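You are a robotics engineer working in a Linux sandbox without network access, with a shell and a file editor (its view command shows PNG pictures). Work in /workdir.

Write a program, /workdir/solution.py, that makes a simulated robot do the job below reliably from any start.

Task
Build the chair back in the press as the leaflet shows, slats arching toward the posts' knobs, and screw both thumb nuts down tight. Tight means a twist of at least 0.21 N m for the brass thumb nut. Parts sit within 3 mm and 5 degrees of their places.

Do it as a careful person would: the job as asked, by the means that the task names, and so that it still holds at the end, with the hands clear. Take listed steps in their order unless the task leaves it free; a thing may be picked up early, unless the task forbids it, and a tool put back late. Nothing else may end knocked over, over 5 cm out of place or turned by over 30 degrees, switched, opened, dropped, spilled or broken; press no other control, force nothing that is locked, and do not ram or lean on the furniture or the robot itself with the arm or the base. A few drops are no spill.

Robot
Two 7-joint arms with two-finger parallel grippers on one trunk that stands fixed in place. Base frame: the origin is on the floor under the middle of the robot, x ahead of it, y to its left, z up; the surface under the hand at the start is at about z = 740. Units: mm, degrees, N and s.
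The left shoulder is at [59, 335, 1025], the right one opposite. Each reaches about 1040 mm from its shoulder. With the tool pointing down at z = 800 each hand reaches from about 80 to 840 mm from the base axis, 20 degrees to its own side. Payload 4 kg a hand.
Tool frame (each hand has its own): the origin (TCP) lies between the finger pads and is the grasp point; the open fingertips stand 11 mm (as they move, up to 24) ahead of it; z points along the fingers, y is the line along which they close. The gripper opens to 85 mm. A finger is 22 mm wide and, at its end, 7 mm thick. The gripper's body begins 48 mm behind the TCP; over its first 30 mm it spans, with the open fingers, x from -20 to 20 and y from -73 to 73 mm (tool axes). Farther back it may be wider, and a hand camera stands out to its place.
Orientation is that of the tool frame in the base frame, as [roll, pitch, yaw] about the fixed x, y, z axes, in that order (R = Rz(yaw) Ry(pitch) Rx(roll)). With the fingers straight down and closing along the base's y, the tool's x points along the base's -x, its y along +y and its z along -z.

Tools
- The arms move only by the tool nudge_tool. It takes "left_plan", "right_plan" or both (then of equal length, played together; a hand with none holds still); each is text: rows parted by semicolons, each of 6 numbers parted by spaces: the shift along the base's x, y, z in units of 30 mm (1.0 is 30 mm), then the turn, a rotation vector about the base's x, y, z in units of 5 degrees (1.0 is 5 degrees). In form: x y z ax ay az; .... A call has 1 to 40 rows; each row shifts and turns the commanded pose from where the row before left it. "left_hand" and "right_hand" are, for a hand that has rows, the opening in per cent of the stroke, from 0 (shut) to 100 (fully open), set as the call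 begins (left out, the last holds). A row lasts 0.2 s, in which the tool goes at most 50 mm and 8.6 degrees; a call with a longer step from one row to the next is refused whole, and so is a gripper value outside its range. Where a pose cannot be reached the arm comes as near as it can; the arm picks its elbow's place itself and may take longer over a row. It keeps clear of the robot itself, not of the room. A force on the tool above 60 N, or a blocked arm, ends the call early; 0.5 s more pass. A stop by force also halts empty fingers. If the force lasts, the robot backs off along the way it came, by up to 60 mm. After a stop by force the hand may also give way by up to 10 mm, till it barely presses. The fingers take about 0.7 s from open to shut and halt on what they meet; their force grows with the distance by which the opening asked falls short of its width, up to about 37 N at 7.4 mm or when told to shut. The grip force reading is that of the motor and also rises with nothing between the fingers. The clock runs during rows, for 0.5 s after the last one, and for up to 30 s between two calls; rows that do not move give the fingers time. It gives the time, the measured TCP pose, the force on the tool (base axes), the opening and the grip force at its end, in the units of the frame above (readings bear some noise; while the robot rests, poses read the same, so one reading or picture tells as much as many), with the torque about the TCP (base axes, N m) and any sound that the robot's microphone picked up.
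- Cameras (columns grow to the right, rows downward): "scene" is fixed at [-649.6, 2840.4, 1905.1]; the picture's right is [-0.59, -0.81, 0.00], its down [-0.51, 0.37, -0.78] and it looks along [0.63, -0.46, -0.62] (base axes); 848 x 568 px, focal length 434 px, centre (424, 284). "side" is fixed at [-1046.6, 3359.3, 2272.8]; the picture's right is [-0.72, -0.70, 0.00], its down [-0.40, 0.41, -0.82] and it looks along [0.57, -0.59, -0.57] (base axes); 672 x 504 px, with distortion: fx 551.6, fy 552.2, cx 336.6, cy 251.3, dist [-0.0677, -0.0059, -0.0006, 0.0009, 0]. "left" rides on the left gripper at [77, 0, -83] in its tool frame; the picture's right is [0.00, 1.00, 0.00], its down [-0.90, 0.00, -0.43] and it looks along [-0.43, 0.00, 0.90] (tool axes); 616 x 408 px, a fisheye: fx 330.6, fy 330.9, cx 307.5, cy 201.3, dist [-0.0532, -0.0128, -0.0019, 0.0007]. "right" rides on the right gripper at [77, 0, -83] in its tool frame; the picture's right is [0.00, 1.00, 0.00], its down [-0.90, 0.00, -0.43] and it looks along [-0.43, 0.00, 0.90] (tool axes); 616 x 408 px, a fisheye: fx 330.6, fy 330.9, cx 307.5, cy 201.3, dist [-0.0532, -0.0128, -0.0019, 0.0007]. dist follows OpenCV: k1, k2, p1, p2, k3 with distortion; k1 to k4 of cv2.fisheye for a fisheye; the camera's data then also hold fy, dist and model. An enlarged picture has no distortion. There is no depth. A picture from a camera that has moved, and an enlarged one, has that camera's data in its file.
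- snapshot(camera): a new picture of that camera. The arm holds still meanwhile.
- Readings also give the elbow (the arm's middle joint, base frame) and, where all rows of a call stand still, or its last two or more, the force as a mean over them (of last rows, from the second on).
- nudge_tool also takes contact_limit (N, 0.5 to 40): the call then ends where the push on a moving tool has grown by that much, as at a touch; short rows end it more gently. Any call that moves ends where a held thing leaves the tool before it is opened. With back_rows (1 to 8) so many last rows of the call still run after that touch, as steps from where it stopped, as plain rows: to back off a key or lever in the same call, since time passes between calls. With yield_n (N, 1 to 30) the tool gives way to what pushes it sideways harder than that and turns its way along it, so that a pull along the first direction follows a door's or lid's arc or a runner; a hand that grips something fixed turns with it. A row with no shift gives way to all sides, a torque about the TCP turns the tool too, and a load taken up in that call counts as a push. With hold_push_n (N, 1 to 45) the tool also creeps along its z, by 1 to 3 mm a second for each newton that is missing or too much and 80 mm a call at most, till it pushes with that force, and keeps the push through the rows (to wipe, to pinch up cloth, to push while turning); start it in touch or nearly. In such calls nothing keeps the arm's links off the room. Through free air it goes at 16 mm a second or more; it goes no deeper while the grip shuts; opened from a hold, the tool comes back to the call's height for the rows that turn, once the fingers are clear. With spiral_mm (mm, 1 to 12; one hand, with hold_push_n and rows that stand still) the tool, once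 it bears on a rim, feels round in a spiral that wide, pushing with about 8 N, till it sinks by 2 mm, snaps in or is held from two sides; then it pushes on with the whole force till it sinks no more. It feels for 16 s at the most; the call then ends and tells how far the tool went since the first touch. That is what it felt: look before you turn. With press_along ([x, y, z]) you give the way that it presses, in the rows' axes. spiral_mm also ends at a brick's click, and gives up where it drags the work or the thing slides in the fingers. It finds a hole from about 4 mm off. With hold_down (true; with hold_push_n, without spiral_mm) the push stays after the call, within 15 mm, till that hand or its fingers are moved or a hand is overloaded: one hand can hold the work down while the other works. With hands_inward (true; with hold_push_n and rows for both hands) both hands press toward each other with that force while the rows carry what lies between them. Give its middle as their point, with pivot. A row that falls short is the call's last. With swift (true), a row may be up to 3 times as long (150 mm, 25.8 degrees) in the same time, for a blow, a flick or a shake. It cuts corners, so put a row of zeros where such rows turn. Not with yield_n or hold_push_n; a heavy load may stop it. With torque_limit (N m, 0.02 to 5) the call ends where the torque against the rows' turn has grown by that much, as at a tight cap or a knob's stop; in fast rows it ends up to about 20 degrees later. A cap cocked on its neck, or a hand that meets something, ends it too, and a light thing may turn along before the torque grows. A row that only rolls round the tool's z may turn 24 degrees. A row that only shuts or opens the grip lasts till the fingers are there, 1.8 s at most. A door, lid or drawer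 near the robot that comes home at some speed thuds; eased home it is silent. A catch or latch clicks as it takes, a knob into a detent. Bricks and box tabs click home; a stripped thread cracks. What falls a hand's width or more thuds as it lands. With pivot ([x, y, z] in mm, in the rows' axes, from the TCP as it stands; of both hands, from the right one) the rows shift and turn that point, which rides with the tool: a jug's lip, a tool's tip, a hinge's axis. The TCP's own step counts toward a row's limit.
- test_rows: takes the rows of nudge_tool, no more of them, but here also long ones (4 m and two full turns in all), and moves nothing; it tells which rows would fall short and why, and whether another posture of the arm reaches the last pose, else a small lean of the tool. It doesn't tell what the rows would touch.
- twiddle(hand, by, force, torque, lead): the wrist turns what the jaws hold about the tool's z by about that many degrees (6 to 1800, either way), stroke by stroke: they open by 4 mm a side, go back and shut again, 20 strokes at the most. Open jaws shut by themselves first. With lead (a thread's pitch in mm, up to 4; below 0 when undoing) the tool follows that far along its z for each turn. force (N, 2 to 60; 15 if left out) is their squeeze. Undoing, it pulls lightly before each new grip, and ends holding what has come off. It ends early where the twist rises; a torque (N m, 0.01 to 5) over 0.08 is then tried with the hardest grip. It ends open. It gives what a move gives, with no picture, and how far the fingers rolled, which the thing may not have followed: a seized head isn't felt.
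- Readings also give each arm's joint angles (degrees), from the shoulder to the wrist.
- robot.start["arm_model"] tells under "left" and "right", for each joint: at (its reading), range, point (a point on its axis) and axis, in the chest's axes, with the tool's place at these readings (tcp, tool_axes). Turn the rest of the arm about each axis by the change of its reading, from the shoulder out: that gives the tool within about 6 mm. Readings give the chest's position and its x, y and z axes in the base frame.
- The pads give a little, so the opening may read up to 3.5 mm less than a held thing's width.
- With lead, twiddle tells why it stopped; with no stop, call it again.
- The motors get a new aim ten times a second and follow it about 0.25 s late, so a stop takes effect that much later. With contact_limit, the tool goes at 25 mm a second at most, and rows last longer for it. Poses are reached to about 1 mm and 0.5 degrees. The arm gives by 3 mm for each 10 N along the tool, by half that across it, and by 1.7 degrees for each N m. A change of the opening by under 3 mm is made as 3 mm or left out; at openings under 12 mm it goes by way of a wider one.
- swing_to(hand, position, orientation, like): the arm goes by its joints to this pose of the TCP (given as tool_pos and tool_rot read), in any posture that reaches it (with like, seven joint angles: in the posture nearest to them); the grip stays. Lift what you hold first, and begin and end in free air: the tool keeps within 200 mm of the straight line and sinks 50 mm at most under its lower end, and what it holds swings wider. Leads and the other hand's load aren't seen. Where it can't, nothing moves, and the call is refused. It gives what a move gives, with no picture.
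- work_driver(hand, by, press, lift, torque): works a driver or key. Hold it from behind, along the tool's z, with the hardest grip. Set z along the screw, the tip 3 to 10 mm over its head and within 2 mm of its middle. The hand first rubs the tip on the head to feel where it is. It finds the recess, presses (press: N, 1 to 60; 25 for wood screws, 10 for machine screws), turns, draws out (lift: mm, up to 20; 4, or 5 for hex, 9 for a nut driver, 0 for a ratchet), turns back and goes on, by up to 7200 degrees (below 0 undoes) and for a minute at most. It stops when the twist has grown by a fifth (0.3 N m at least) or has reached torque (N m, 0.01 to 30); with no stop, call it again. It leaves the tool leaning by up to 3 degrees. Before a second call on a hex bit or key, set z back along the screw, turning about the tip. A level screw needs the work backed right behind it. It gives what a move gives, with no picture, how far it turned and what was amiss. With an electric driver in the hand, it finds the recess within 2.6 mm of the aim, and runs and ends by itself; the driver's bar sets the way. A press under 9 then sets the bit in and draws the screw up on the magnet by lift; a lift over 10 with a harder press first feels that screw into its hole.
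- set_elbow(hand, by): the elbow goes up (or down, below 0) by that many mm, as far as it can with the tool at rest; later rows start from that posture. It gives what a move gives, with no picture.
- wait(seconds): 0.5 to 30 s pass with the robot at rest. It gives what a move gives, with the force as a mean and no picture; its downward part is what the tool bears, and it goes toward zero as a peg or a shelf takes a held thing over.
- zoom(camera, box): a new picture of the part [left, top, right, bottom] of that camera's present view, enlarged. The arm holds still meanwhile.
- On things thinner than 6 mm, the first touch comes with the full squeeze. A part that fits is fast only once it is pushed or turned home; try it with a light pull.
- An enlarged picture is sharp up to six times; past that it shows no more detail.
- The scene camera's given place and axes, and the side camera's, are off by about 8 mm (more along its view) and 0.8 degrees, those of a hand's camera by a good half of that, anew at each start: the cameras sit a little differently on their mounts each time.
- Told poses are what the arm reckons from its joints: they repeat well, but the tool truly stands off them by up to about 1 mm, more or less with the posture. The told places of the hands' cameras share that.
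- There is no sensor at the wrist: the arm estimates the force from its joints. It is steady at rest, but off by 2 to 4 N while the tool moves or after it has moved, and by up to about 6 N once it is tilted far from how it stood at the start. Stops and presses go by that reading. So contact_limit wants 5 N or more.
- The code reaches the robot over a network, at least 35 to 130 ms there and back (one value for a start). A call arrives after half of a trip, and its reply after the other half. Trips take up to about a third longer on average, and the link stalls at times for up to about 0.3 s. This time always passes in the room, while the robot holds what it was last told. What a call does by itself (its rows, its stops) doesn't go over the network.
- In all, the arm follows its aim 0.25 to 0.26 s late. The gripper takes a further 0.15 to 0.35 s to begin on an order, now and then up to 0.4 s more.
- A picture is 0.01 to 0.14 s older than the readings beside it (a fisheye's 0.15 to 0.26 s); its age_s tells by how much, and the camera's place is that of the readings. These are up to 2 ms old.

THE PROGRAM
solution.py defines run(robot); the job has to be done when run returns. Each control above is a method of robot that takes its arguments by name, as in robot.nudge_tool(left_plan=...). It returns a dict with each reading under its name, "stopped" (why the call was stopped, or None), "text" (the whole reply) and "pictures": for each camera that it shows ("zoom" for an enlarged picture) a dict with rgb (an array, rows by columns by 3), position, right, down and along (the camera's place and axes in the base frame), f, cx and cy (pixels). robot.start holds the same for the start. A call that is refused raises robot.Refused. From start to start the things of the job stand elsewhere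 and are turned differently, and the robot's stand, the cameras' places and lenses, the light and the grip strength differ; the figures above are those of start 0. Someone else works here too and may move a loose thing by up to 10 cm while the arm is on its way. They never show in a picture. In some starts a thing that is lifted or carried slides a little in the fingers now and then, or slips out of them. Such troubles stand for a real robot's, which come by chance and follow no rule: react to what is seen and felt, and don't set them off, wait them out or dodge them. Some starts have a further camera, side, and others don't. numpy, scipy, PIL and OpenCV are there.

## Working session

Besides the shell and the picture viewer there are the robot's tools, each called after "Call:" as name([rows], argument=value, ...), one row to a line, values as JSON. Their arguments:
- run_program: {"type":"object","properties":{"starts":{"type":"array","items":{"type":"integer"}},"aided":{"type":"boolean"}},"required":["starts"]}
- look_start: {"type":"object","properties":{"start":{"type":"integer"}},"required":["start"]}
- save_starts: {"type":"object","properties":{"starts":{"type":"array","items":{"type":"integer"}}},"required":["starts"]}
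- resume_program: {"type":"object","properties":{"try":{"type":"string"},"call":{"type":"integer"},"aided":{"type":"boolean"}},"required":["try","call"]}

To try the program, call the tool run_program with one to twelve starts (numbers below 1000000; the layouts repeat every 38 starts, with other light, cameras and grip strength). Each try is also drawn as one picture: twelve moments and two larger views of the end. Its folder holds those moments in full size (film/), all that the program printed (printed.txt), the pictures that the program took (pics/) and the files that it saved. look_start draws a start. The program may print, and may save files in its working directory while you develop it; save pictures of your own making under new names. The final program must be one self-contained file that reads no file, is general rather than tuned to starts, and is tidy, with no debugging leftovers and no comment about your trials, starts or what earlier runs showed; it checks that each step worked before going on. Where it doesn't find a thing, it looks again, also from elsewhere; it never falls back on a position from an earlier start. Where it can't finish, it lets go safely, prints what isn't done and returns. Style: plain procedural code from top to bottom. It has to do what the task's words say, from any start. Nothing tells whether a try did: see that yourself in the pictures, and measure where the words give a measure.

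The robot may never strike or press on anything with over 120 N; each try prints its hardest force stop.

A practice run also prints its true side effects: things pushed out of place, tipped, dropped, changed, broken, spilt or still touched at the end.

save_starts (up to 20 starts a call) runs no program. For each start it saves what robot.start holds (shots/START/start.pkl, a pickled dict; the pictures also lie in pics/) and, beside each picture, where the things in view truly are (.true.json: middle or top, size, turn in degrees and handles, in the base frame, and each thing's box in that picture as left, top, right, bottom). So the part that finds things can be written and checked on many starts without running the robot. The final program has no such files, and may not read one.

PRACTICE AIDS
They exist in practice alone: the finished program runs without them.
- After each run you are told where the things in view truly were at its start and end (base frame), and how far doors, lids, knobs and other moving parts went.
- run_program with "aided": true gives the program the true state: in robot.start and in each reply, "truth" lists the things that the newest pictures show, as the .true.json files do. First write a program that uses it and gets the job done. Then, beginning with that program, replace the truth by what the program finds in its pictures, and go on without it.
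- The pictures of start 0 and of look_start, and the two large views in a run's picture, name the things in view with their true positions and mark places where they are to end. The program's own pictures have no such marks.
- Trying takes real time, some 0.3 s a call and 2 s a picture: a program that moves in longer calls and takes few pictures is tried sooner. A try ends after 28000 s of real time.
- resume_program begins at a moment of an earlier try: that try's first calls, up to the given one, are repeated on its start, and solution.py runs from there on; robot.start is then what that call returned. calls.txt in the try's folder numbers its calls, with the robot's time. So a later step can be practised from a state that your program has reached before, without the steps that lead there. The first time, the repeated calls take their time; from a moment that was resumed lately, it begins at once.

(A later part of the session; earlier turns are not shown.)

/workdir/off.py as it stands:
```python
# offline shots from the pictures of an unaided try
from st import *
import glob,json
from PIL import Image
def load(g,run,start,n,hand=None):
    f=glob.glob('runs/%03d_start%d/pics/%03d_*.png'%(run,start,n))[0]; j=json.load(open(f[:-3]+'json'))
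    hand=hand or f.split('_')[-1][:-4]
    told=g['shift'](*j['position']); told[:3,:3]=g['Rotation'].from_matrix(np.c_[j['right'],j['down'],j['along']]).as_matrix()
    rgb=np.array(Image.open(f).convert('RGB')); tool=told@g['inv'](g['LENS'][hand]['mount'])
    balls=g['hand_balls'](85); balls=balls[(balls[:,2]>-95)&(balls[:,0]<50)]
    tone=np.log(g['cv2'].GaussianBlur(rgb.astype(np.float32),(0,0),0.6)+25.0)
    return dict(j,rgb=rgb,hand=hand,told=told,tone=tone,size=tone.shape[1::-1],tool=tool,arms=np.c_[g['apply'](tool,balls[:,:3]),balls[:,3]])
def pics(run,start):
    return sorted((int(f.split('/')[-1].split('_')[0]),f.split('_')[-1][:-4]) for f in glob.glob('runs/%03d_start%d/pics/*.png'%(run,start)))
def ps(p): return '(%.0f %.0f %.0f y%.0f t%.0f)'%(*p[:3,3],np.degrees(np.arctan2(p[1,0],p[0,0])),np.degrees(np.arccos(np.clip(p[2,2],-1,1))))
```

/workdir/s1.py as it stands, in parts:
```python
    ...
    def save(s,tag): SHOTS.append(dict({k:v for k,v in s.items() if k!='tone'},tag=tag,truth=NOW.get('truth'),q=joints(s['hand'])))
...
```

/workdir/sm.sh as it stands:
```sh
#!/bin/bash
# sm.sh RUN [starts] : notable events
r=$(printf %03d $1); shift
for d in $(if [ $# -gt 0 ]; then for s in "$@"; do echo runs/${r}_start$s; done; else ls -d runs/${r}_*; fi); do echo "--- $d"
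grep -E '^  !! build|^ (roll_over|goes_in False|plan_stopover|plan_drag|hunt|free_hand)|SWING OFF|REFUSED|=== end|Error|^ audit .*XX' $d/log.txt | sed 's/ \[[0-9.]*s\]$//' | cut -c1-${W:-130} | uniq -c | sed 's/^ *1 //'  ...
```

```bash
cd /workdir && W=150 N=30 ./sm.sh 56 141 155 148 154 | grep -v -E 'REFUSED|SWING'; cat tdr.py st.py xr.py; grep -B6 "could not get hold" runs/056_start156/log.txt | grep -E 'nudge' | cut -c1-260 | head -8
```

```text
--- runs/056_start141
  !! build DROP rung 1 (550.5 435.7 1111.2 y6.7 t8.1)
  !! build raised Trouble('dropped')
 free_hand 
 hunt (616.6 565.4 746.5 y-90.8 t90.0)
 plan_stopover none
  !! build raised Trouble('found no way to take a rung')
 hunt (618.5 569.5 746.5 y-90.0 t90.0)
 plan_stopover none
  !! build raised Trouble('found no way to take a rung')
 hunt (618.6 578.0 746.5 y-89.8 t90.0)
 plan_stopover none
  !! build raised Trouble('found no way to take a rung')
 hunt (619.8 569.9 746.5 y-90.1 t90.0)
 plan_stopover none
  !! build raised Trouble('found no way to take a rung')
=== end clock 618 real 846
--- runs/056_start155
  !! build DROP rung 2 (577.4 440.4 970.9 y-21.3 t6.0)
  !! build raised Trouble('dropped')
 free_hand 
 hunt (618.7 618.4 746.5 y-90.2 t90.0)
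 plan_stopover none
  !! build raised Trouble('found no way to take a rung')
 hunt (618.0 618.3 743.7 y-91.1 t89.2)
 plan_stopover none
  !! build raised Trouble('found no way to take a rung')
 hunt (618.8 616.4 742.2 y-92.4 t89.4)
 plan_stopover none
  !! build raised Trouble('found no way to take a rung')
 hunt (619.9 615.9 740.4 y-101.7 t89.8)
 plan_stopover none
  !! build raised Trouble('found no way to take a rung')
=== end clock 308 real 413
--- runs/056_start148
      2  goes_in False
  !! build DROP rung 2 (632.8 231.2 1021.3 y-46.2 t2.1)
  !! build raised Trouble('dropped')
 free_hand 
 hunt (588.4 258.5 746.5 y74.2 t90.0)
  !! build DROP rung 2 (635.6 172.1 843.1 y-29.5 t84.3)
  !! build raised Trouble('dropped')
 free_hand 
 hunt (623.2 221.9 769.5 y-20.6 t90.9)
  !! build DROP slat 0 (420.2 277.4 898.5 y-87.5 t8.6)
  !! build raised Trouble('dropped')
 free_hand 
=== end clock 1119 real 1306
--- runs/056_start154
  !! build DROP rung 2 (584.3 299.3 1116.9 y-25.1 t2.0)
  !! build raised Trouble('dropped')
 free_hand 
 hunt (673.0 312.3 757.8 y11.1 t78.0)
 plan_stopover (452.4 -20.0 746.5 y-97.9 t90.0)
  !! build DROP rung 2 (462.4 -3.5 850.2 y95.5 t91.3)
  !! build raised Trouble('dropped')
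 free_hand 
 hunt (453.3 29.6 746.5 y-64.4 t90.0)
  !! build DROP slat 1 (611.6 138.0 899.0 y-88.1 t6.1)
  !! build raised Trouble('dropped')
 free_hand 
 hunt (591.0 34.3 772.8 y-25.9 t75.8)
  !! build raised Trouble('could not get hold of the slat')
 hunt (577.9 113.7 937.3 y3.5 t91.8)
  !! build raised Trouble('the slat is not where it was')
=== end clock 1065 real 1236
from off import *
import time
def flat(name):
    p=THINGS[name]
    if kind_of(name)=='slat' and abs(p[2,0])>0.1: THINGS[name]=shift(p[0,3],p[1,3],740)@turn(z=-90)@UPSET['slat'][0]
def sim(g,name,pose):
    globals().update(g); THINGS[name]=pose; seq=[]
    step=next(s for s in STEPS if not part_at(s))
    class Done(Exception): pass
    def take(plan): g['HELD'].update(plan); seq.append('%s c%.1f'%(plan['hand'],plan['cost']))
    def put(step): seq.append('put'); raise Done
    def set_down(goal,w): seq.append('stop'); THINGS[name]=goal
    def roll_over(n,h,path,after): seq.append('roll'); THINGS[name]=after
    def drag(n,goal,drop): h,p,s=plan_drag(n,goal,drop); seq.append('drag %s %s %s'%(h,s[:2].round(),ps(p[1]))); THINGS[name]=shift(*s)@THINGS[name]; flat(name)
    g.update(take=take,put=put,set_down=set_down,roll_over=roll_over,drag=drag); t=time.time()
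    try:
        for _ in range(8): install(step)
    except Done: pass
    except Trouble as e: seq.append('TROUBLE '+str(e))
    return seq,'%.0fs'%(time.time()-t)
def built(g,names):
    globals().update(g)
    for m,step in zip(names,STEPS[1:]): RIDERS.pop(m,None); THINGS[m]=THINGS['press']@step.place; BUILT[m]=step
if __name__=='__main__':
    g=state(53,141,85); built(g,['rung 0','rung 1','rung 2','slat 0','slat 1']); RIDERS.pop('slat 2')
    print(141,sim(g,'slat 2',shift(650.3,-44,740)@turn(z=90)@UPSET['slat'][0]),ps(THINGS['slat 2']))
    g=state(53,148,129); built(g,['rung 0','rung 1','rung 2','slat 0','slat 1']); RIDERS.pop('slat 2')
    print(148,sim(g,'slat 2',shift(610,-154,758)@turn(y=37)@turn(z=-90)@shift(z=-3)@UPSET['slat'][0]))
    c=sorted(int(f.split('state')[-1][:-4]) for f in glob.glob('runs/051_start130/state*'))[-1]
    for yaw in (0,45,90,135):
        g=state(51,130,c); globals().update(g); name=[n for n,s in BUILT.items() if s is STEPS[3]][0]; del BUILT[name]
        print(130,yaw,ps(THINGS['leaflet']),sim(g,name,shift(856,82,741)@turn(z=yaw)@UPSET['rung'][0]))
import os; os.environ['OMP_NUM_THREADS']='1'
from dv import *
import numpy as np
np.set_printoptions(precision=1,suppress=True,linewidth=200)
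def state(run,start,call):
    g=env(); st=pickle.load(open('runs/%03d_start%d/state%d.pkl'%(run,start,call),'rb'))
    g['THINGS'].update(st['THINGS']); g['BUILT'].update({n:g['STEPS'][k] for n,k in st['BUILT'].items()}); g['RIDERS'].clear(); g['RIDERS'].update(st['RIDERS'])
    for k in('MOUNT_ERROR','AIM','LENS','NOW','LAST_SEEN'): g[k].update(st[k])
    return g
# ---- dev: resume from a saved state
import glob
_find_press=find_press
def find_press():
    global STOP_AFTER
    s=NOW['robot'].start
    if s['clock']<1: return _find_press()
    best=None
    for f in sorted(glob.glob('/workdir/runs/*/state*.pkl'))[::-1]:
        st=pickle.load(open(f,'rb'))
        d=sum(np.abs(np.array(st['NOW'][h+'_joint angles'])-s[h+'_joint angles']).sum() for h in HANDS)+abs(st['NOW']['clock']-s['clock'])/10
        if best is None or d<best[0]-1e-6: best=(d,f,st)
    d,f,st=best
    log('resume',f,d); NCALL[0]=int(f.split('state')[-1][:-4])
    B=st['BUILT'] if isinstance(st['BUILT'],dict) else {n:k for k,n in enumerate(st['BUILT'])}
    THINGS.update(st['THINGS']); BUILT.update({n:STEPS[k] for n,k in B.items()}); RIDERS.clear(); RIDERS.update(st['RIDERS'])
    MOUNT_ERROR.update(st['MOUNT_ERROR']); AIM.update(st['AIM']); LENS.update(st['LENS'])
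    LAST_SEEN.update(st.get('LAST_SEEN',{})); FALLEN.update(st.get('FALLEN',())); TURNING.update(st.get('TURNING',{}))
    for k,v in st['NOW'].items(): NOW.setdefault(k,v)
    STOP_AFTER=len(BUILT)+MORE
MORE=2
   #192 266s nudge l [692.4, 41.3, 812.1] [180.0, 0.0, -96.1] F [-0.5, 3.0, 0.8] T [-0.37, 0.0, 0.0] w 20.3 J [15, 71, -38, 34, 36, 81, 60]  
   #193 266s nudge l [692.4, 41.1, 812.4] [180.0, 0.0, -96.1] F [-0.5, 3.0, 0.9] T [-0.37, 0.01, 0.0] w 20.3 J [15, 71, -38, 34, 36, 81, 60]  
   #194 269s nudge l [692.4, 40.5, 777.9] [180.0, 0.0, -96.1] F [-0.8, 0.4, 1.9] T [0.07, -0.06, 0.07] w 20.3 J [15, 73, -37, 35, 36, 77, 59] {'contact_limit': 10} STOP stopped in row 9 (left hand): the force on the tool changed by as much as was asked; the co
   #195 270s nudge l [692.4, 40.3, 777.9] [180.0, 0.0, -96.1] F [-0.6, 0.0, 1.4] T [0.07, -0.05, 0.06] w 20.3 J [15, 73, -37, 35, 36, 77, 59] {'left_hand': 24.12} 
   #196 271s nudge l [691.8, 40.1, 847.6] [-180.0, -0.1, -96.2] F [-1.1, -0.3, 3.2] T [0.13, -0.09, -0.14] w 20.3 J [16, 69, -37, 30, 34, 85, 61]  
   #230 324s nudge r [689.0, 3.6, 796.5] [-179.9, -49.4, 83.8] F [3.0, -0.9, 1.5] T [-0.16, 0.22, 0.34] w 16.8 J [-8, 71, -40, 66, -17, 38, 93]  
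   #231 325s nudge r [689.1, 4.8, 796.4] [180.0, -49.4, 83.9] F [2.1, 1.2, 0.9] T [-0.18, 0.13, 0.1] w 16.8 J [-8, 71, -40, 66, -17, 38, 93]  
   #232 326s nudge r [688.6, 4.4, 797.1] [179.5, -49.0, 84.3] F [3.6, -0.6, 0.6] T [-0.02, 0.43, 0.39] w 16.8 J [-8, 71, -40, 67, -16, 37, 93]  
```

```bash
cd /workdir && ls runs/056_start148 | grep -v -E '^(fit|shot)' | head -30; python3 - <<'E'
from PIL import Image
import glob
ims=[]
for s in (141,155,148,154):
    f=sorted(glob.glob(f'runs/056_start{s}/film/*'))
    print(s,[x.split('/')[-1] for x in f][-4:])
E
```

```text
calls.txt
film
film.png
log.txt
pics
printed.txt
solution.py
state116.pkl
state131.pkl
state175.pkl
state20.pkl
state204.pkl
state222.pkl
state274.pkl
state301.pkl
state317.pkl
state750.pkl
141 ['08_318s.png', '09_399s.png', '10_504s.png', '11_618s.png']
155 ['08_182s.png', '09_220s.png', '10_266s.png', '11_308s.png']
148 ['08_696s.png', '09_860s.png', '10_1007s.png', '11_1119s.png']
154 ['08_692s.png', '09_811s.png', '10_953s.png', '11_1065s.png']
```

```bash
cd /workdir && cat pm.py; for s in 141 155 148 154; do ls runs/056_start$s/pics | grep -c png; grep -n -E '^=== |hunt' runs/056_start$s/log.txt | cut -c1-150| tail -4; done; python3 - <<'E'
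from PIL import Image
import glob
ims=[Image.open(sorted(glob.glob(f'runs/056_start{s}/film/*'))[-1]).convert('RGB') for s in (141,155,148,154)]
print(ims[0].size)
w,h=ims[0].size
o=Image.new('RGB',(2*w,2*h))
for k,i in enumerate(ims): o.paste(i,(k%2*w,k//2*h))
o.save('v/a.png')
E
```

```text
import sys,glob
from PIL import Image
d=glob.glob('/workdir/runs/%03d_start%s'%(int(sys.argv[1]),sys.argv[2]))[0]
fs=[f for n in sys.argv[3:] for f in glob.glob(d+'/pics/%03d_*.png'%int(n))]
ims=[Image.open(f).convert('RGB') for f in fs]
ims=[i.resize((int(i.width*400/i.height),400)) for i in ims]
rows=[[]]
for i in ims:
    if sum(j.width for j in rows[-1])+i.width>1420: rows.append([])
    rows[-1].append(i)
o=Image.new('RGB',(max(sum(j.width for j in r) for r in rows),400*len(rows)))
for k,r in enumerate(rows):
    x=0
    for i in r: o.paste(i,(x,400*k)); x+=i.width
o.save('/workdir/v/a.png'); print([f.split('/')[-1] for f in fs])
147
1101: hunt (618.6 578.0 746.5 y-89.8 t90.0) [41.6s]
1212:=== 3 built, at call 284 clock 455 real 646 missing ['rung 1']
1517: hunt (619.8 569.9 746.5 y-90.1 t90.0) [151.4s]
1635:=== end clock 618 real 846
77
683: hunt (618.8 616.4 742.2 y-92.4 t89.4) [5.8s]
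774:=== 3 built, at call 192 clock 278 real 387 missing ['rung 2']
781: hunt (619.9 615.9 740.4 y-101.7 t89.8) [6.5s]
880:=== end clock 308 real 413
300
694:=== 4 built, at call 274 clock 420 real 517 missing []
750:=== 5 built, at call 301 clock 472 real 575 missing []
786:=== 5 built, at call 317 clock 504 real 598 missing ['slat 0']
2689:=== end clock 1119 real 1306
291
1029:=== 6 built, at call 394 clock 608 real 677 missing ['bar', 'post 0', 'slat 1']
1411: hunt (577.9 113.7 937.3 y3.5 t91.8) [143.4s]
1452:=== 6 built, at call 492 clock 747 real 850 missing ['slat 1']
2665:=== end clock 1065 real 1236
(640, 400)
```

View /workdir/v/a.png

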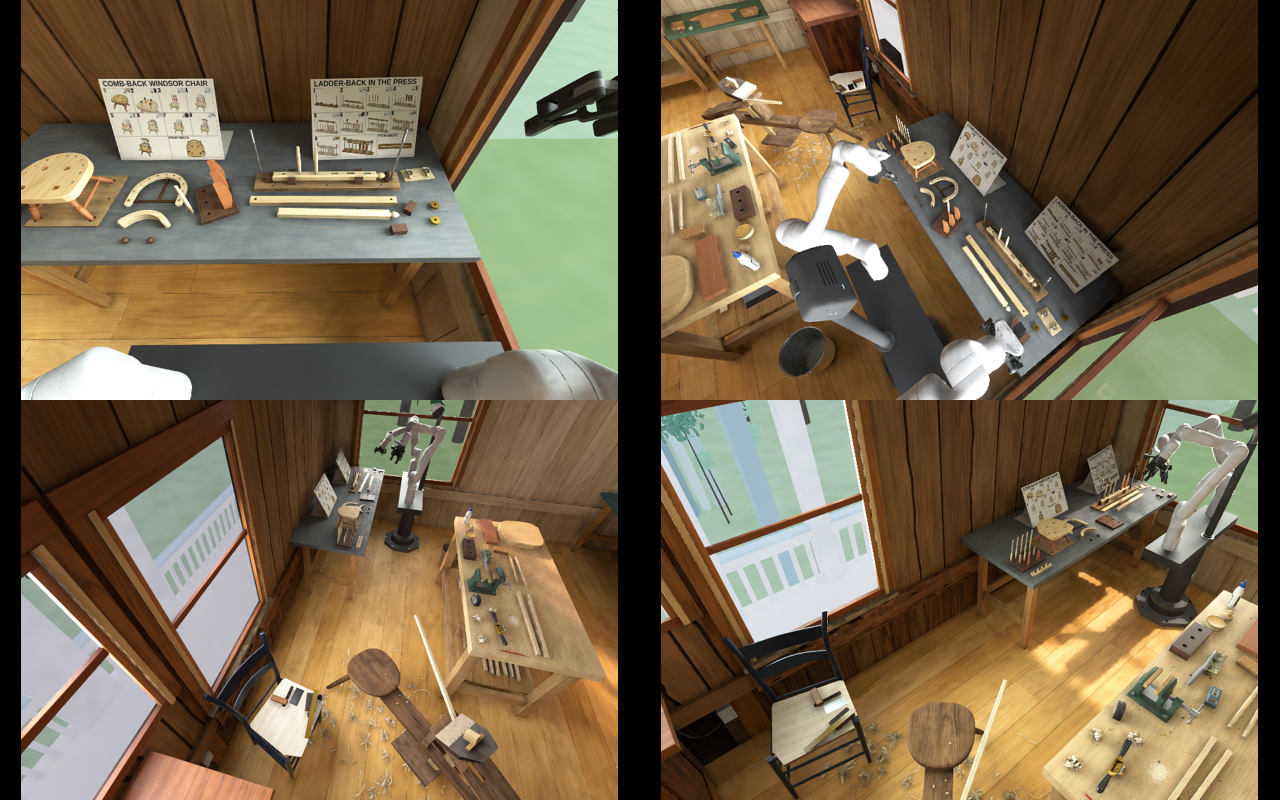

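```bash
cd /workdir && for s in 141 155; do grep -n -E 'look_round|examine (\(|none)|hunt|look_at' runs/056_start$s/log.txt | sed -n '/look_round/,$p' | head -8 | cut -c1-160;  grep -B12 -m1 '^ hunt' runs/056_start$s/log.txt | grep fit | tail -3 | cut -c1-220; done; grep -n -m1 '^ hunt' runs/056_start141/log.txt; cat fv.py
```

```text
294:  fit96 look_round rung 1 lr sure 0.11 ev -63 moved [ 3.8  0.3 -0.7 -0.2  0.4  1.1] -> (554.2 436.0 1110.5 y7.9 t7.9)  [0.2s]
295:  fit97 look_round rung 1 lr sure 0.12 ev -58 moved [ 2.1 -9.3  5.1  0.  -0.5 -0.9] -> (552.6 426.4 1116.3 y6.0 t4.4)  [0.2s]
296:  fit98 look_round rung 1 lr sure 0.16 ev -50 moved [ 6.6 -4.5 -4.4 -0.1  0.8  2.6] -> (557.0 431.2 1106.8 y9.4 t8.7)  [0.2s]
297:  fit99 look_round rung 1 lr sure 0.13 ev -53 moved [ 0.6  0.9  0.6  0.1  0.  -0.1] -> (551.0 436.6 1111.8 y6.6 t8.8)  [0.2s]
298:  fit100 look_round rung 1 lr sure 0.14 ev -54 moved [-0.9 -1.7  5.7  0.4  0.2  1. ] -> (549.5 434.0 1116.9 y7.6 t12.3)  [0.2s]
299:  fit101 look_round rung 1 lr sure 0.12 ev -60 moved [-2.   5.4  3.6 -0.1 -0.2 -0.7] -> (548.5 441.1 1114.8 y6.3 t6.1)  [0.2s]
300:  fit102 look_round rung 1 lr sure 0.10 ev -62 moved [ 2.5  2.9 -3.   0.3  0.  -0.5] -> (552.9 438.6 1108.2 y6.3 t5.7)  [0.2s]
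301:  fit103 look_round rung 1 lr sure 0.13 ev -64 moved [ 6.2 -4.5 -8.4  0.1 -0.2 -0.6] -> (556.7 431.2 1102.8 y5.9 t12.8)  [0.2s]
  fit264 examine rung 1 ll sure 0.59 ev 82 moved [-0.  -0.6 -0.1  0.2 -0.  -0.1] -> (618.1 566.5 742.9 y178.8 t91.4)  [0.1s]
  fit265 examine rung 1 ll sure 0.51 ev 73 moved [ 2.3  2.2 -5.3  1.2 -0.2  0.5] -> (618.1 567.1 743.0 y177.7 t91.2)  [0.1s]
  fit266 examine rung 1 ll sure 0.59 ev 82 moved [-0.  -0.6 -0.1  0.2 -0.  -0.1] -> (618.1 566.5 742.9 y177.2 t91.4)  [0.1s]
222:  fit75 look_round rung 2 lr sure 0.09 ev -54 moved [-2.4  5.   9.1 -0.3 -0.1 -0.9] -> (575.0 445.4 979.9 y-22.1 t6.0) true rung d[  1.    5.4 148.9] y-63.0
223:  fit76 look_round rung 2 lr sure 0.08 ev -47 moved [-4.3  4.6  4.4 -0.3 -0.7 -0. ] -> (573.1 445.0 975.3 y-20.9 t7.3) true rung d[ -0.9   5.  144.3] y-63.0
224:  fit77 look_round rung 2 lr sure 0.09 ev -46 moved [-7.   2.6  9.7 -0.  -0.4 -0.6] -> (570.4 443.0 980.5 y-22.0 t10.1) true rung d[ -3.6   3.  149.5] y-63.
225:  fit78 look_round rung 2 lr sure 0.09 ev -57 moved [-3.   1.2  5.1 -0.6  0.9 -0.1] -> (574.3 441.6 975.9 y-21.3 t1.3) true rung d[  0.3   1.6 144.9] y-63.0
226:  fit79 look_round rung 2 lr sure 0.09 ev -55 moved [-3.2  0.9  4.7  0.  -0.3 -1.1] -> (574.2 441.3 975.6 y-22.6 t7.8) true rung d[  0.2   1.3 144.6] y-63.0
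227:  fit80 look_round rung 2 lr sure 0.06 ev -59 moved [-4.8  3.8 -5.4 -0.2 -0.  -1. ] -> (572.6 444.2 965.4 y-21.9 t10.2) true rung d[ -1.4   4.2 134.4] y-63.
228:  fit81 look_round rung 2 lr sure 0.08 ev -53 moved [-3.7  3.7  7.  -0.9 -0.6  0. ] -> (573.7 444.1 977.8 y-20.9 t4.7) true rung d[ -0.3   4.1 146.8] y-63.0
229:  fit82 look_round rung 2 lr sure 0.10 ev -50 moved [-5.5  1.6 14.7 -0.  -0.5 -1.6] -> (571.9 442.0 985.6 y-23.4 t11.2)  [0.1s]
  fit163 examine rung 2 ll sure 0.52 ev 65 moved [-0.  -0.6  0.   1.   0.   0.7] -> (620.5 620.2 740.5 y0.6 t90.6)  [0.1s]
  fit164 examine rung 2 ll sure 0.46 ev 63 moved [ 2.2  2.9 -7.3  0.1  1.4  0.6] -> (620.5 620.8 740.5 y179.9 t89.6)  [0.1s]
  fit165 examine rung 2 ll sure 0.52 ev 65 moved [-0.  -0.6  0.   1.   0.   0.7] -> (620.5 620.2 740.5 y179.9 t90.6)  [0.2s]
506: hunt (616.6 565.4 746.5 y-90.8 t90.0) [94.2s]
from dv import *
import numpy as np, cv2
g=env(); globals().update(g)
np.set_printoptions(precision=2,suppress=True,linewidth=170)
def rundir(r):
    return r if '/' in r else glob.glob('runs/%s_start%s'%(r.split(':')[0].zfill(3),r.split(':')[1]))[0]
_cache={}
def getfit(r,n):
    d=rundir(r); F=pickle.load(open(f'{d}/fit{n}.pkl','rb'))
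    un=lambda p: PARTS[p] if isinstance(p,str) else p
    F['kind']=F['part'] if isinstance(F['part'],str) else None
    F['part']=un(F['part']); F['others']=[(un(p),q) for p,q in F['others']]
    sh=[]
    for c,told,arms in F['shots']:
        k=f'{d}/shot{c}.pkl'
        if k not in _cache:
            if len(_cache)>40: _cache.clear()
            _cache[k]=retone(pickle.load(open(k,'rb')))
        sh.append(dict(_cache[k],told=told,arms=arms))
    F['shots']=sh; MOUNT_ERROR.update(F['mount']); return F
def refit(F): return fit(F['part'],F['pose'],F['shots'],F['free'],F['others'],F['scanned'])
def overlay(F,pose=None,width=0.35,gam=1.0):
    pose=F['result'][0] if pose is None else pose; ims=[]
    for s in F['shots']:
        im=(255*(s['rgb'][...,::-1]/255.)**gam).astype(np.uint8).copy()
        p=edge_profiles(F['part'],pose,s,F['others'],2.5)
        if p:
            way,w=pull_of(p,np.zeros(len(p['local'])),width)
            for u,k in zip(p['pixels'],w): cv2.circle(im,(int(u[0]*16),int(u[1]*16)),20,(255,0,0) if k>.6 else (0,200,0) if k>.3 else (0,0,255),-1,cv2.LINE_AA,4)
        ims.append(im)
    return ims
if __name__=='__main__':
    ims=[]
    for a in sys.argv[1:]:
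        r,n=a.rsplit(':',1); raw=n.endswith('r'); F=getfit(r,n.rstrip('r')); ims+=[s['rgb'][...,::-1] for s in F['shots']] if raw else overlay(F)
    sheet(ims,min(3,len(ims)),sc=1 if len(ims)<7 else .8)
```

```bash
cd /workdir && python3 fv.py 56:141:266 56:155:165 && ls -t v | head -2
```

```text
a.png
b.png
```

View /workdir/v/a.png

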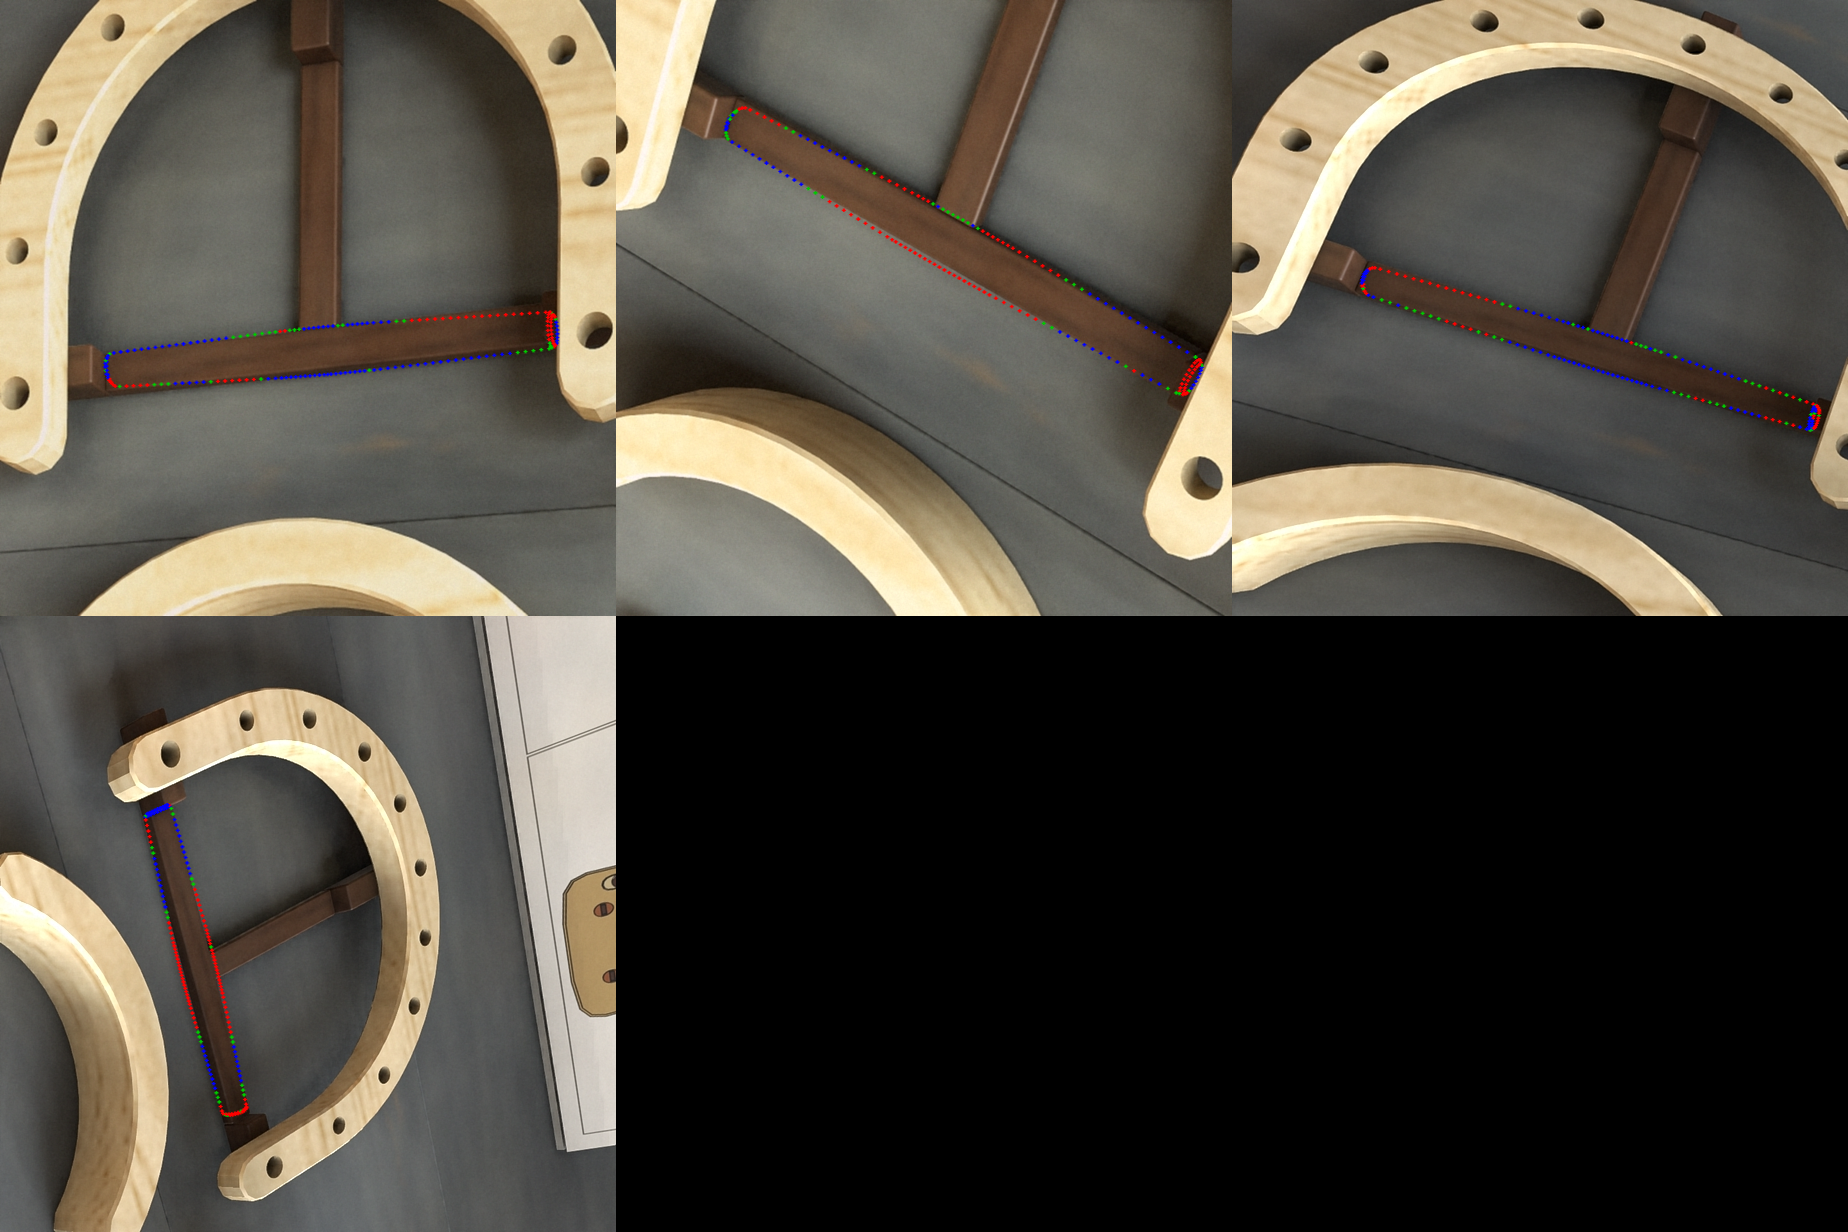

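```bash
cd /workdir && cat src/f_find.py src/d_look.py; cat off.py
```

```text
# ---------------------------------------------------------------- spotting things on the table

CELL = 2.5
LIGHT, YELLOW, RED, GREY = (1.6, 0, -0.5), (1.6, 0, -1), (3, -2.4, -0.6), (0.3, 0.3, 0.3)
# For a thing, the mix of tones in which it stands out from the table, and a second for when it lies on other things.
PALE, GOLDEN, RUDDY, WHITE = (LIGHT, RED), (YELLOW, RED), (RED, YELLOW), (GREY, RED)
Outline = namedtuple("Outline", "line rims mixes step sweep", defaults=(180,))


def closed(corners):
    return np.vstack([corners, corners[:1]])[:, :2]


OUTLINES = {      # the line round a lying thing, the heights of its lower and upper rim, the step and sweep of its yaw
    "press": Outline(closed(rectangle(39.5, 269.5, 0)), (0, 19.6), RUDDY, 1.0),
    "leaflet": Outline(np.array([[0, 210], [0, 70], [0, -70], [0, -210]]), (0, 0), WHITE, 1.0),
    "rack": Outline(closed(rectangle(62.5, 80, 0)), (0, 22), RUDDY, 4.0),
    "rest": Outline(closed(rectangle(60, 30, 0)), (0, 3), PALE, 5.0),
    "bar": Outline(closed(rectangle(260, 15, 0)), (0, 20), PALE, 1.0),
    "post": Outline(closed(rectangle(190, 14, 0)), (4, 24), PALE, 1.25),
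    "saddle": Outline(closed(rectangle(14, 25, 0)), (4, 24), RUDDY, 10.0),
    "nut": Outline(closed(ring(15.8, 0)), (2, 14), GOLDEN, 180.0),
    "bar upended": Outline(closed(rectangle(260, 10, 0)), (0, 30), PALE, 1.0),
    "saddle upended": Outline(closed(rectangle(14, 12, 0)), (2, 50), RUDDY, 15.0, 90),
    "nut upended": Outline(closed(rectangle(5, 14, 0)), (10, 20), GOLDEN, 15.0),
    "washer": Outline(closed(ring(12, 0)), (0, 3), PALE, 180.0),
    "washer upended": Outline(closed(rectangle(1.5, 10, 0)), (3, 21), PALE, 15.0),
    "rung": Outline(closed(np.array([(69, -4.8), (69, 4.8), (0, 6.4), (-69, 4.8), (-69, -4.8), (0, -6.4)])),
                    (6, 6), GOLDEN, 2.5),
    "slat": Outline(closed(np.array([(69, -12.5), (69, 12.5), (53, 12.5), (27, 21.5), (0, 25), (-27, 21.5),
                                     (-53, 12.5), (-69, 12.5), (-69, -12.5)])), (0, 6), RUDDY, 2.5, 360)}


def cells_behind(shot, grid, points):
    """Where on a level grid (column, row) the points seem to lie in a picture."""
    eye = camera_of(shot)[:3, 3]
    cast = eye + (points - eye) * (eye[2] - grid[0, 0, 2]) / np.maximum(eye[2] - points[:, 2:], 5)
    return np.clip((cast - grid[0, 0])[:, 1::-1] / CELL, -20000, 20000).round().astype(np.int32)


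def covered(shot, grid, solids, spots):
    """Which cells of a level grid lie behind any of the solids (point sets), or next to any of the spots."""
    mask = np.zeros(grid.shape[:2], np.uint8)
    for points in solids:
        if points[:, 2].min() < camera_of(shot)[2, 3] - 5:
            cv2.fillConvexPoly(mask, cv2.convexHull(cells_behind(shot, grid, points)), 1)
    for column, row in cells_behind(shot, grid, spots).tolist():
        cv2.circle(mask, (column, row), 1, 1, -1)
    return mask > 0


def rim_maps(kind, shots, low, high, known, fallen, ground):
    """For 24 directions, how much each place looks like the rim of a thing whose side faces that way.

    A fallen part may lie on other things, so it may be lighter or darker than its ground."""
    mix = np.float32(np.transpose(OUTLINES[kind].mixes) * (1, fallen))
    xs, ys = (np.arange(a, b, CELL) for a, b in zip(low, high))
    level = np.stack(np.meshgrid(xs, ys, [ground], indexing="ij"), axis=-1)[:, :, 0]
    total, weight = (np.full((24, len(xs), len(ys)), value, np.float32) for value in (0.03, 0.1))
    solids = [apply(pose, points) for part, pose in known for points in part["solids"]]
    solids = [points for points in solids if not fallen or points[:, 2].max() > ground + 32]
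    corners = unit([p for p in itertools.product((-1, 0, 1), repeat=3) if any(p)])
    for shot in shots:
        toward = (camera_of(shot)[:3, 3] - level).astype(np.float32)
        sharpness = np.minimum(1, 0.9 * shot["f"] ** 2 * toward[..., 2] / np.linalg.norm(toward, axis=2) ** 3)
        arms = [ball[:3] + (ball[3] + 2) * corners for ball in shot["arms"]]
        edges = np.vstack([np.zeros((0, 3))] + [apply(pose, part["points"][visible_edges(part, pose, shot, ())[0]])
                                                for part, pose in known if fallen])
        views = []
        for grid in (level + (0, 0, z) for z in OUTLINES[kind].rims):
            pixels = project(shot, grid).astype(np.float32)
            view = cv2.remap(shot["tone"] @ mix, pixels[..., 0], pixels[..., 1], cv2.INTER_LINEAR)
            slope = np.stack(np.gradient(cv2.GaussianBlur(view, (0, 0), 0.8), axis=(0, 1)), axis=-1)
            seen = in_picture(shot, grid) & ~covered(shot, grid, solids + arms, edges)
            views.append((slope, (slope ** 2).sum(axis=(2, 3)), sharpness * seen))
        for k, way in enumerate(ring(1, 0)[:, :2].astype(np.float32)):
            facing = toward[..., :2] @ way > 0
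            for (slope, steep, seen), side in zip(views, (facing, ~facing)):
                rise = slope[..., 0] * way[0] + slope[..., 1] * way[1]
                fall = ((rise if fallen else np.minimum(0, rise)) ** 2).sum(axis=2)
                total[k] += seen * side * fall / (3 * steep - 2 * fall + 0.035 ** 2)
                weight[k] += seen * side
    return total / weight


def sides_of(line):
    """Points along an outline with the way that it faces there, gathered by the quarter that they face."""
    sides = {}
    for a, b in zip(line, line[1:]):
        facing, count = np.degrees(np.arctan2(a[0] - b[0], b[1] - a[1])), int(np.clip(size(b - a) / 7, 1, 16))
        sides.setdefault(round(facing / 90) % 4, []).extend(
            (a + (b - a) * (k + 0.5) / count, facing) for k in range(count))
    return list(sides.values())


def spot(kind, shots, low, high, known, least, fallen=False, ground=TABLE):
    """The places between two corners where a thing's outline shows at least so plainly, the plainest first."""
    outline, maps = OUTLINES[kind], rim_maps(kind, shots, low, high, known, fallen, ground)
    sides, (rows, columns) = sides_of(outline.line), maps.shape[1:]
    pad = int(np.linalg.norm(outline.line, axis=1).max() / CELL) + 2
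    maps = np.pad(maps, ((0, 0), (pad, pad), (pad, pad)), constant_values=0.1)
    best, yaws = np.zeros((2, rows, columns), np.float32)
    for yaw in np.arange(0, outline.sweep, outline.step) - 90:
        spin, score = turn(z=yaw)[:2, :2], 1.0
        for side in sides:
            total = np.zeros((rows, columns), np.float32)
            for point, facing in side:
                row, column = np.round(spin @ point / CELL).astype(int) + pad
                total += maps[round((facing + yaw) / 15) % 24, row:row + rows, column:column + columns]
            score = score * (total / len(side) + 0.05) ** (len(side) ** 0.5 / sum(len(s) ** 0.5 for s in sides))
        yaws[score > best], best = yaw, np.maximum(best, score)
    while best.max() > least:
        row, column = np.unravel_index(np.argmax(best), best.shape)
        yield shift(low[0] + row * CELL, low[1] + column * CELL, ground) @ turn(z=yaws[row, column])
        cv2.circle(best, (int(column), int(row)), 10, 0.0, -1)
# ---------------------------------------------------------------- taking pictures

LENS = {}      # for each hand, its camera's data and that camera's pose in the tool's frame


def arms_in_view(hand, pose):
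    """Balls that cover what a hand's camera may see of the robot with the tool at the pose."""
    balls = hand_balls(opening(hand))
    balls = balls[(balls[:, 2] > -95) & (balls[:, 0] < 50)]
    other = OTHER[hand]
    centres, radii = arm_balls(other, joints(other), opening(other), NOTHING)
    return np.vstack([np.c_[apply(pose, balls[:, :3]), balls[:, 3]], np.c_[centres[0], radii]])


def as_shot(picture, hand):
    tone = np.log(cv2.GaussianBlur(picture["rgb"].astype(np.float32), (0, 0), 0.6) + 25.0)
    return dict(picture, hand=hand, told=tool(hand) @ LENS[hand]["mount"], tone=tone, size=tone.shape[1::-1],
                tool=tool(hand), arms=arms_in_view(hand, tool(hand)))


def first_shot(hand):
    """The picture that a hand's camera took at the start, which also tells its lens and its mount."""
    picture = NOW["robot"].start["pictures"][hand]
    told = shift(*picture["position"])
    told[:3, :3] = Rotation.from_matrix(np.c_[picture["right"], picture["down"], picture["along"]]).as_matrix()
    LENS[hand] = dict(picture, hand=hand, size=picture["rgb"].shape[1::-1], mount=inv(tool(hand)) @ told)
    return as_shot(picture, hand)


def planned_shot(hand, pose=None):
    """Without its pixels, the picture that a hand's camera would take with the tool here or at the pose."""
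    pose = tool(hand) if pose is None else pose
    return dict(LENS[hand], told=pose @ LENS[hand]["mount"], arms=arms_in_view(hand, pose))


def snapshot(hand):
    return as_shot(call("snapshot", camera=hand)["pictures"][hand], hand)


def enlarge(hand, points, margin=8.0):
    """Enlarged pictures of those of the points that are in view, with a margin (mm) round them."""
    whole = planned_shot(hand)
    points = points[in_picture(whole, points)]
    if not len(points):
        return []
    pixels = project(whole, points)
    spans, middle = np.ptp(pixels, axis=0), (pixels.min(axis=0) + pixels.max(axis=0)) / 2
    if spans.max() > 300:
        side = (pixels > middle)[:, np.argmax(spans)]
        return enlarge(hand, points[side], margin) + enlarge(hand, points[~side], margin)
    nearest = np.linalg.norm(points - whole["told"][:3, 3], axis=1).min()
    half = np.clip(spans.max() / 2 + margin * whole["f"] / nearest, 45, min(whole["size"]) / 2 - 2)
    middle = np.clip(middle, half, np.array(whole["size"]) - 1 - half)
    reply = call("zoom", camera=hand, box=[int(v) for v in np.r_[middle - half, middle + half]])
    return [as_shot(reply["pictures"]["zoom"], hand)]


def in_sight(hand, part, pose, others, tool_pose=None):
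    """The points of a part's edges that a hand's camera sees with the tool here or at the given pose."""
    return apply(pose, part["points"][visible_edges(part, pose, planned_shot(hand, tool_pose), others)[0]])


def view_cost(hand, poses, points, toward, distance):
    """How poorly tool poses show the points, seen from about that distance on the side `toward`."""
    cameras = poses @ LENS[hand]["mount"]
    local = np.einsum("nji,nkj->nki", cameras[:, :3, :3], points[None] - cameras[:, None, :3, 3])
    radius = np.maximum(np.hypot(local[..., 0], local[..., 1]), 1e-6)
    off = np.degrees(np.arctan2(radius, local[..., 2])) / radius
    side, down = np.abs(local[..., 0] * off), local[..., 1] * off
    fingers = np.minimum(down - 3, np.maximum(side - 11, down - 26))
    outside = np.maximum(np.maximum(side - 44, -down - 28), np.maximum(fingers, 0)).max(axis=1)
    away = cameras[:, :3, 3] - points.mean(axis=0)
    angle = np.degrees(np.arccos(np.clip(unit(away) @ unit(toward), -1, 1)))
    farther = np.log(np.linalg.norm(away, axis=1) / distance)
    return outside + 20 * np.maximum(0, poses[:, 2, 2] + 0.25) + (angle / 16) ** 2 + (farther / 0.28) ** 2


def viewpoint(hand, points, toward, distance, blocks, others):
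    """The best posture for looking at the points, clear of the other arm in the given postures, or None."""
    here, (low, high) = joints(hand), limits(hand)
    usual = CHANCE.normal((0, 25, 0, 95, 0, 55, 0), (50, 25, 40, 30, 50, 35, 90), (2500, 7))
    angles = np.vstack([here, CHANCE.normal(here, 25, (1500, 7)), usual])
    for spread in (16, 11, 8, 5, 3, 0):
        angles = np.clip(angles, low + 2, high - 2)
        cost = view_cost(hand, chain(hand, angles)[2], points, toward, distance)
        cost += np.abs(angles - here).max(axis=1) / 60 + (np.abs(angles - here).max(axis=1) > 0.5) * 0.4
        order = np.argsort(cost)[:250]
        angles, cost = angles[order], cost[order]
        cost += np.maximum(0, 30 - room(hand, angles, 85, NOTHING, blocks, [])) / 2
        cost += np.maximum(0, 45 - apart(hand, angles, 85, NOTHING, others)) / 3
        cost += np.maximum(0, 1 - slack(hand, angles) / 20) ** 2
        best = angles[np.argsort(cost)[:30]]
        angles = np.vstack([best, CHANCE.normal(np.repeat(best, 40, axis=0), spread)])
    return best[0] if room(hand, best[0], 85, NOTHING, blocks, others)[0] > 15 else None
# offline shots from the pictures of an unaided try
from st import *
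import glob,json
from PIL import Image
def load(g,run,start,n,hand=None):
    f=glob.glob('runs/%03d_start%d/pics/%03d_*.png'%(run,start,n))[0]; j=json.load(open(f[:-3]+'json'))
    hand=hand or f.split('_')[-1][:-4]
    told=g['shift'](*j['position']); told[:3,:3]=g['Rotation'].from_matrix(np.c_[j['right'],j['down'],j['along']]).as_matrix()
    rgb=np.array(Image.open(f).convert('RGB')); tool=told@g['inv'](g['LENS'][hand]['mount'])
    balls=g['hand_balls'](85); balls=balls[(balls[:,2]>-95)&(balls[:,0]<50)]
    tone=np.log(g['cv2'].GaussianBlur(rgb.astype(np.float32),(0,0),0.6)+25.0)
    return dict(j,rgb=rgb,hand=hand,told=told,tone=tone,size=tone.shape[1::-1],tool=tool,arms=np.c_[g['apply'](tool,balls[:,:3]),balls[:,3]])
def pics(run,start):
    return sorted((int(f.split('/')[-1].split('_')[0]),f.split('_')[-1][:-4]) for f in glob.glob('runs/%03d_start%d/pics/*.png'%(run,start)))
def ps(p): return '(%.0f %.0f %.0f y%.0f t%.0f)'%(*p[:3,3],np.degrees(np.arctan2(p[1,0],p[0,0])),np.degrees(np.arccos(np.clip(p[2,2],-1,1))))
```

```bash
cd /workdir && python3 - <<'E'
import glob,json,re
from PIL import Image
out=[]
for s,a,n in ((141,100,2),(155,80,2),(148,317,2),(154,492,2)):
    d=f'runs/056_start{s}'
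    fs=sorted(glob.glob(d+'/pics/*.png'))
    calls=open(d+'/calls.txt').read().split('\n')
    print(s,len(fs),calls[a][:100], [f.split('/')[-1] for f in fs if 'zoom' not in f][:40])
E
grep -n -E 'DROP' runs/056_start{141,155,148,154}/log.txt | cut -c1-60; grep -B1 DROP runs/056_start{141,155}/log.txt | cut -c1-80
```

```text
141 147 101 132.4 s swing_to ['000_left.png', '000_right.png', '000_scene.png', '000_side.png', '007_right.png', '012_right.png', '017_left.png', '022_left.png', '027_left.png', '035_right.png', '172_left.png', '199_left.png', '256_left.png', '285_left.png', '311_left.png', '337_left.png', '364_left.png', '387_left.png']
155 77 81 97.3 s zoom ['000_left.png', '000_right.png', '000_scene.png', '000_side.png', '007_right.png', '012_right.png', '016_left.png', '021_left.png', '026_left.png', '031_right.png', '138_left.png']
148 300 318 505.9 s swing_to ['000_left.png', '000_right.png', '000_scene.png', '000_side.png', '008_right.png', '012_right.png', '017_left.png', '021_left.png', '026_left.png', '032_right.png', '043_right.png', '169_left.png', '270_left.png', '373_left.png', '386_left.png', '405_left.png', '428_left.png', '447_right.png', '469_left.png', '488_left.png', '507_left.png', '529_left.png', '557_left.png', '580_left.png', '602_right.png', '619_left.png', '663_right.png', '676_left.png', '700_left.png', '723_right.png', '757_right.png', '798_right.png']
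154 291 493 751.5 s swing_to ['000_left.png', '000_right.png', '000_scene.png', '000_side.png', '007_right.png', '012_right.png', '016_left.png', '021_left.png', '026_left.png', '032_right.png', '044_right.png', '174_left.png', '247_left.png', '394_left.png', '414_right.png', '441_left.png', '456_left.png', '475_left.png', '488_left.png', '510_right.png', '551_left.png', '575_left.png', '599_left.png', '626_right.png', '649_right.png', '673_left.png', '694_left.png', '710_left.png', '727_right.png', '747_right.png', '771_left.png', '794_right.png']
runs/056_start141/log.txt:274:  !! build DROP rung 1 (550.5 
runs/056_start155/log.txt:201:  !! build DROP rung 2 (577.4 
runs/056_start148/log.txt:244:  !! build DROP rung 2 (632.8 
runs/056_start148/log.txt:511:  !! build DROP rung 2 (635.6 
runs/056_start148/log.txt:778:  !! build DROP slat 0 (420.2 
runs/056_start154/log.txt:273:  !! build DROP rung 2 (584.3 
runs/056_start154/log.txt:497:  !! build DROP rung 2 (462.4 
runs/056_start154/log.txt:815:  !! build DROP slat 1 (611.6 
runs/056_start141/log.txt-   #132 181s nudge l [547.9, 426.0, 1177.9] [-171.7, -
runs/056_start141/log.txt:  !! build DROP rung 1 (550.5 435.7 1111.2 y6.7 t8.1)
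--
runs/056_start155/log.txt-   #99 125s nudge l [567.3, 440.6, 1037.4] [-176.6, -3
runs/056_start155/log.txt:  !! build DROP rung 2 (577.4 440.4 970.9 y-21.3 t6.0)
```

```bash
cd /workdir && python3 - <<'E'
from PIL import Image
fs=['141/pics/172_left','155/pics/138_left','148/pics/373_left','154/pics/394_left','154/pics/510_right','148/pics/386_left']
o=Image.new('RGB',(616*2,408*3))
for k,f in enumerate(fs): o.paste(Image.open('runs/056_start'+f+'.png').convert('RGB'),(k%2*616,k//2*408))
o.save('v/a.png')
E
```

```text
(no output)
```

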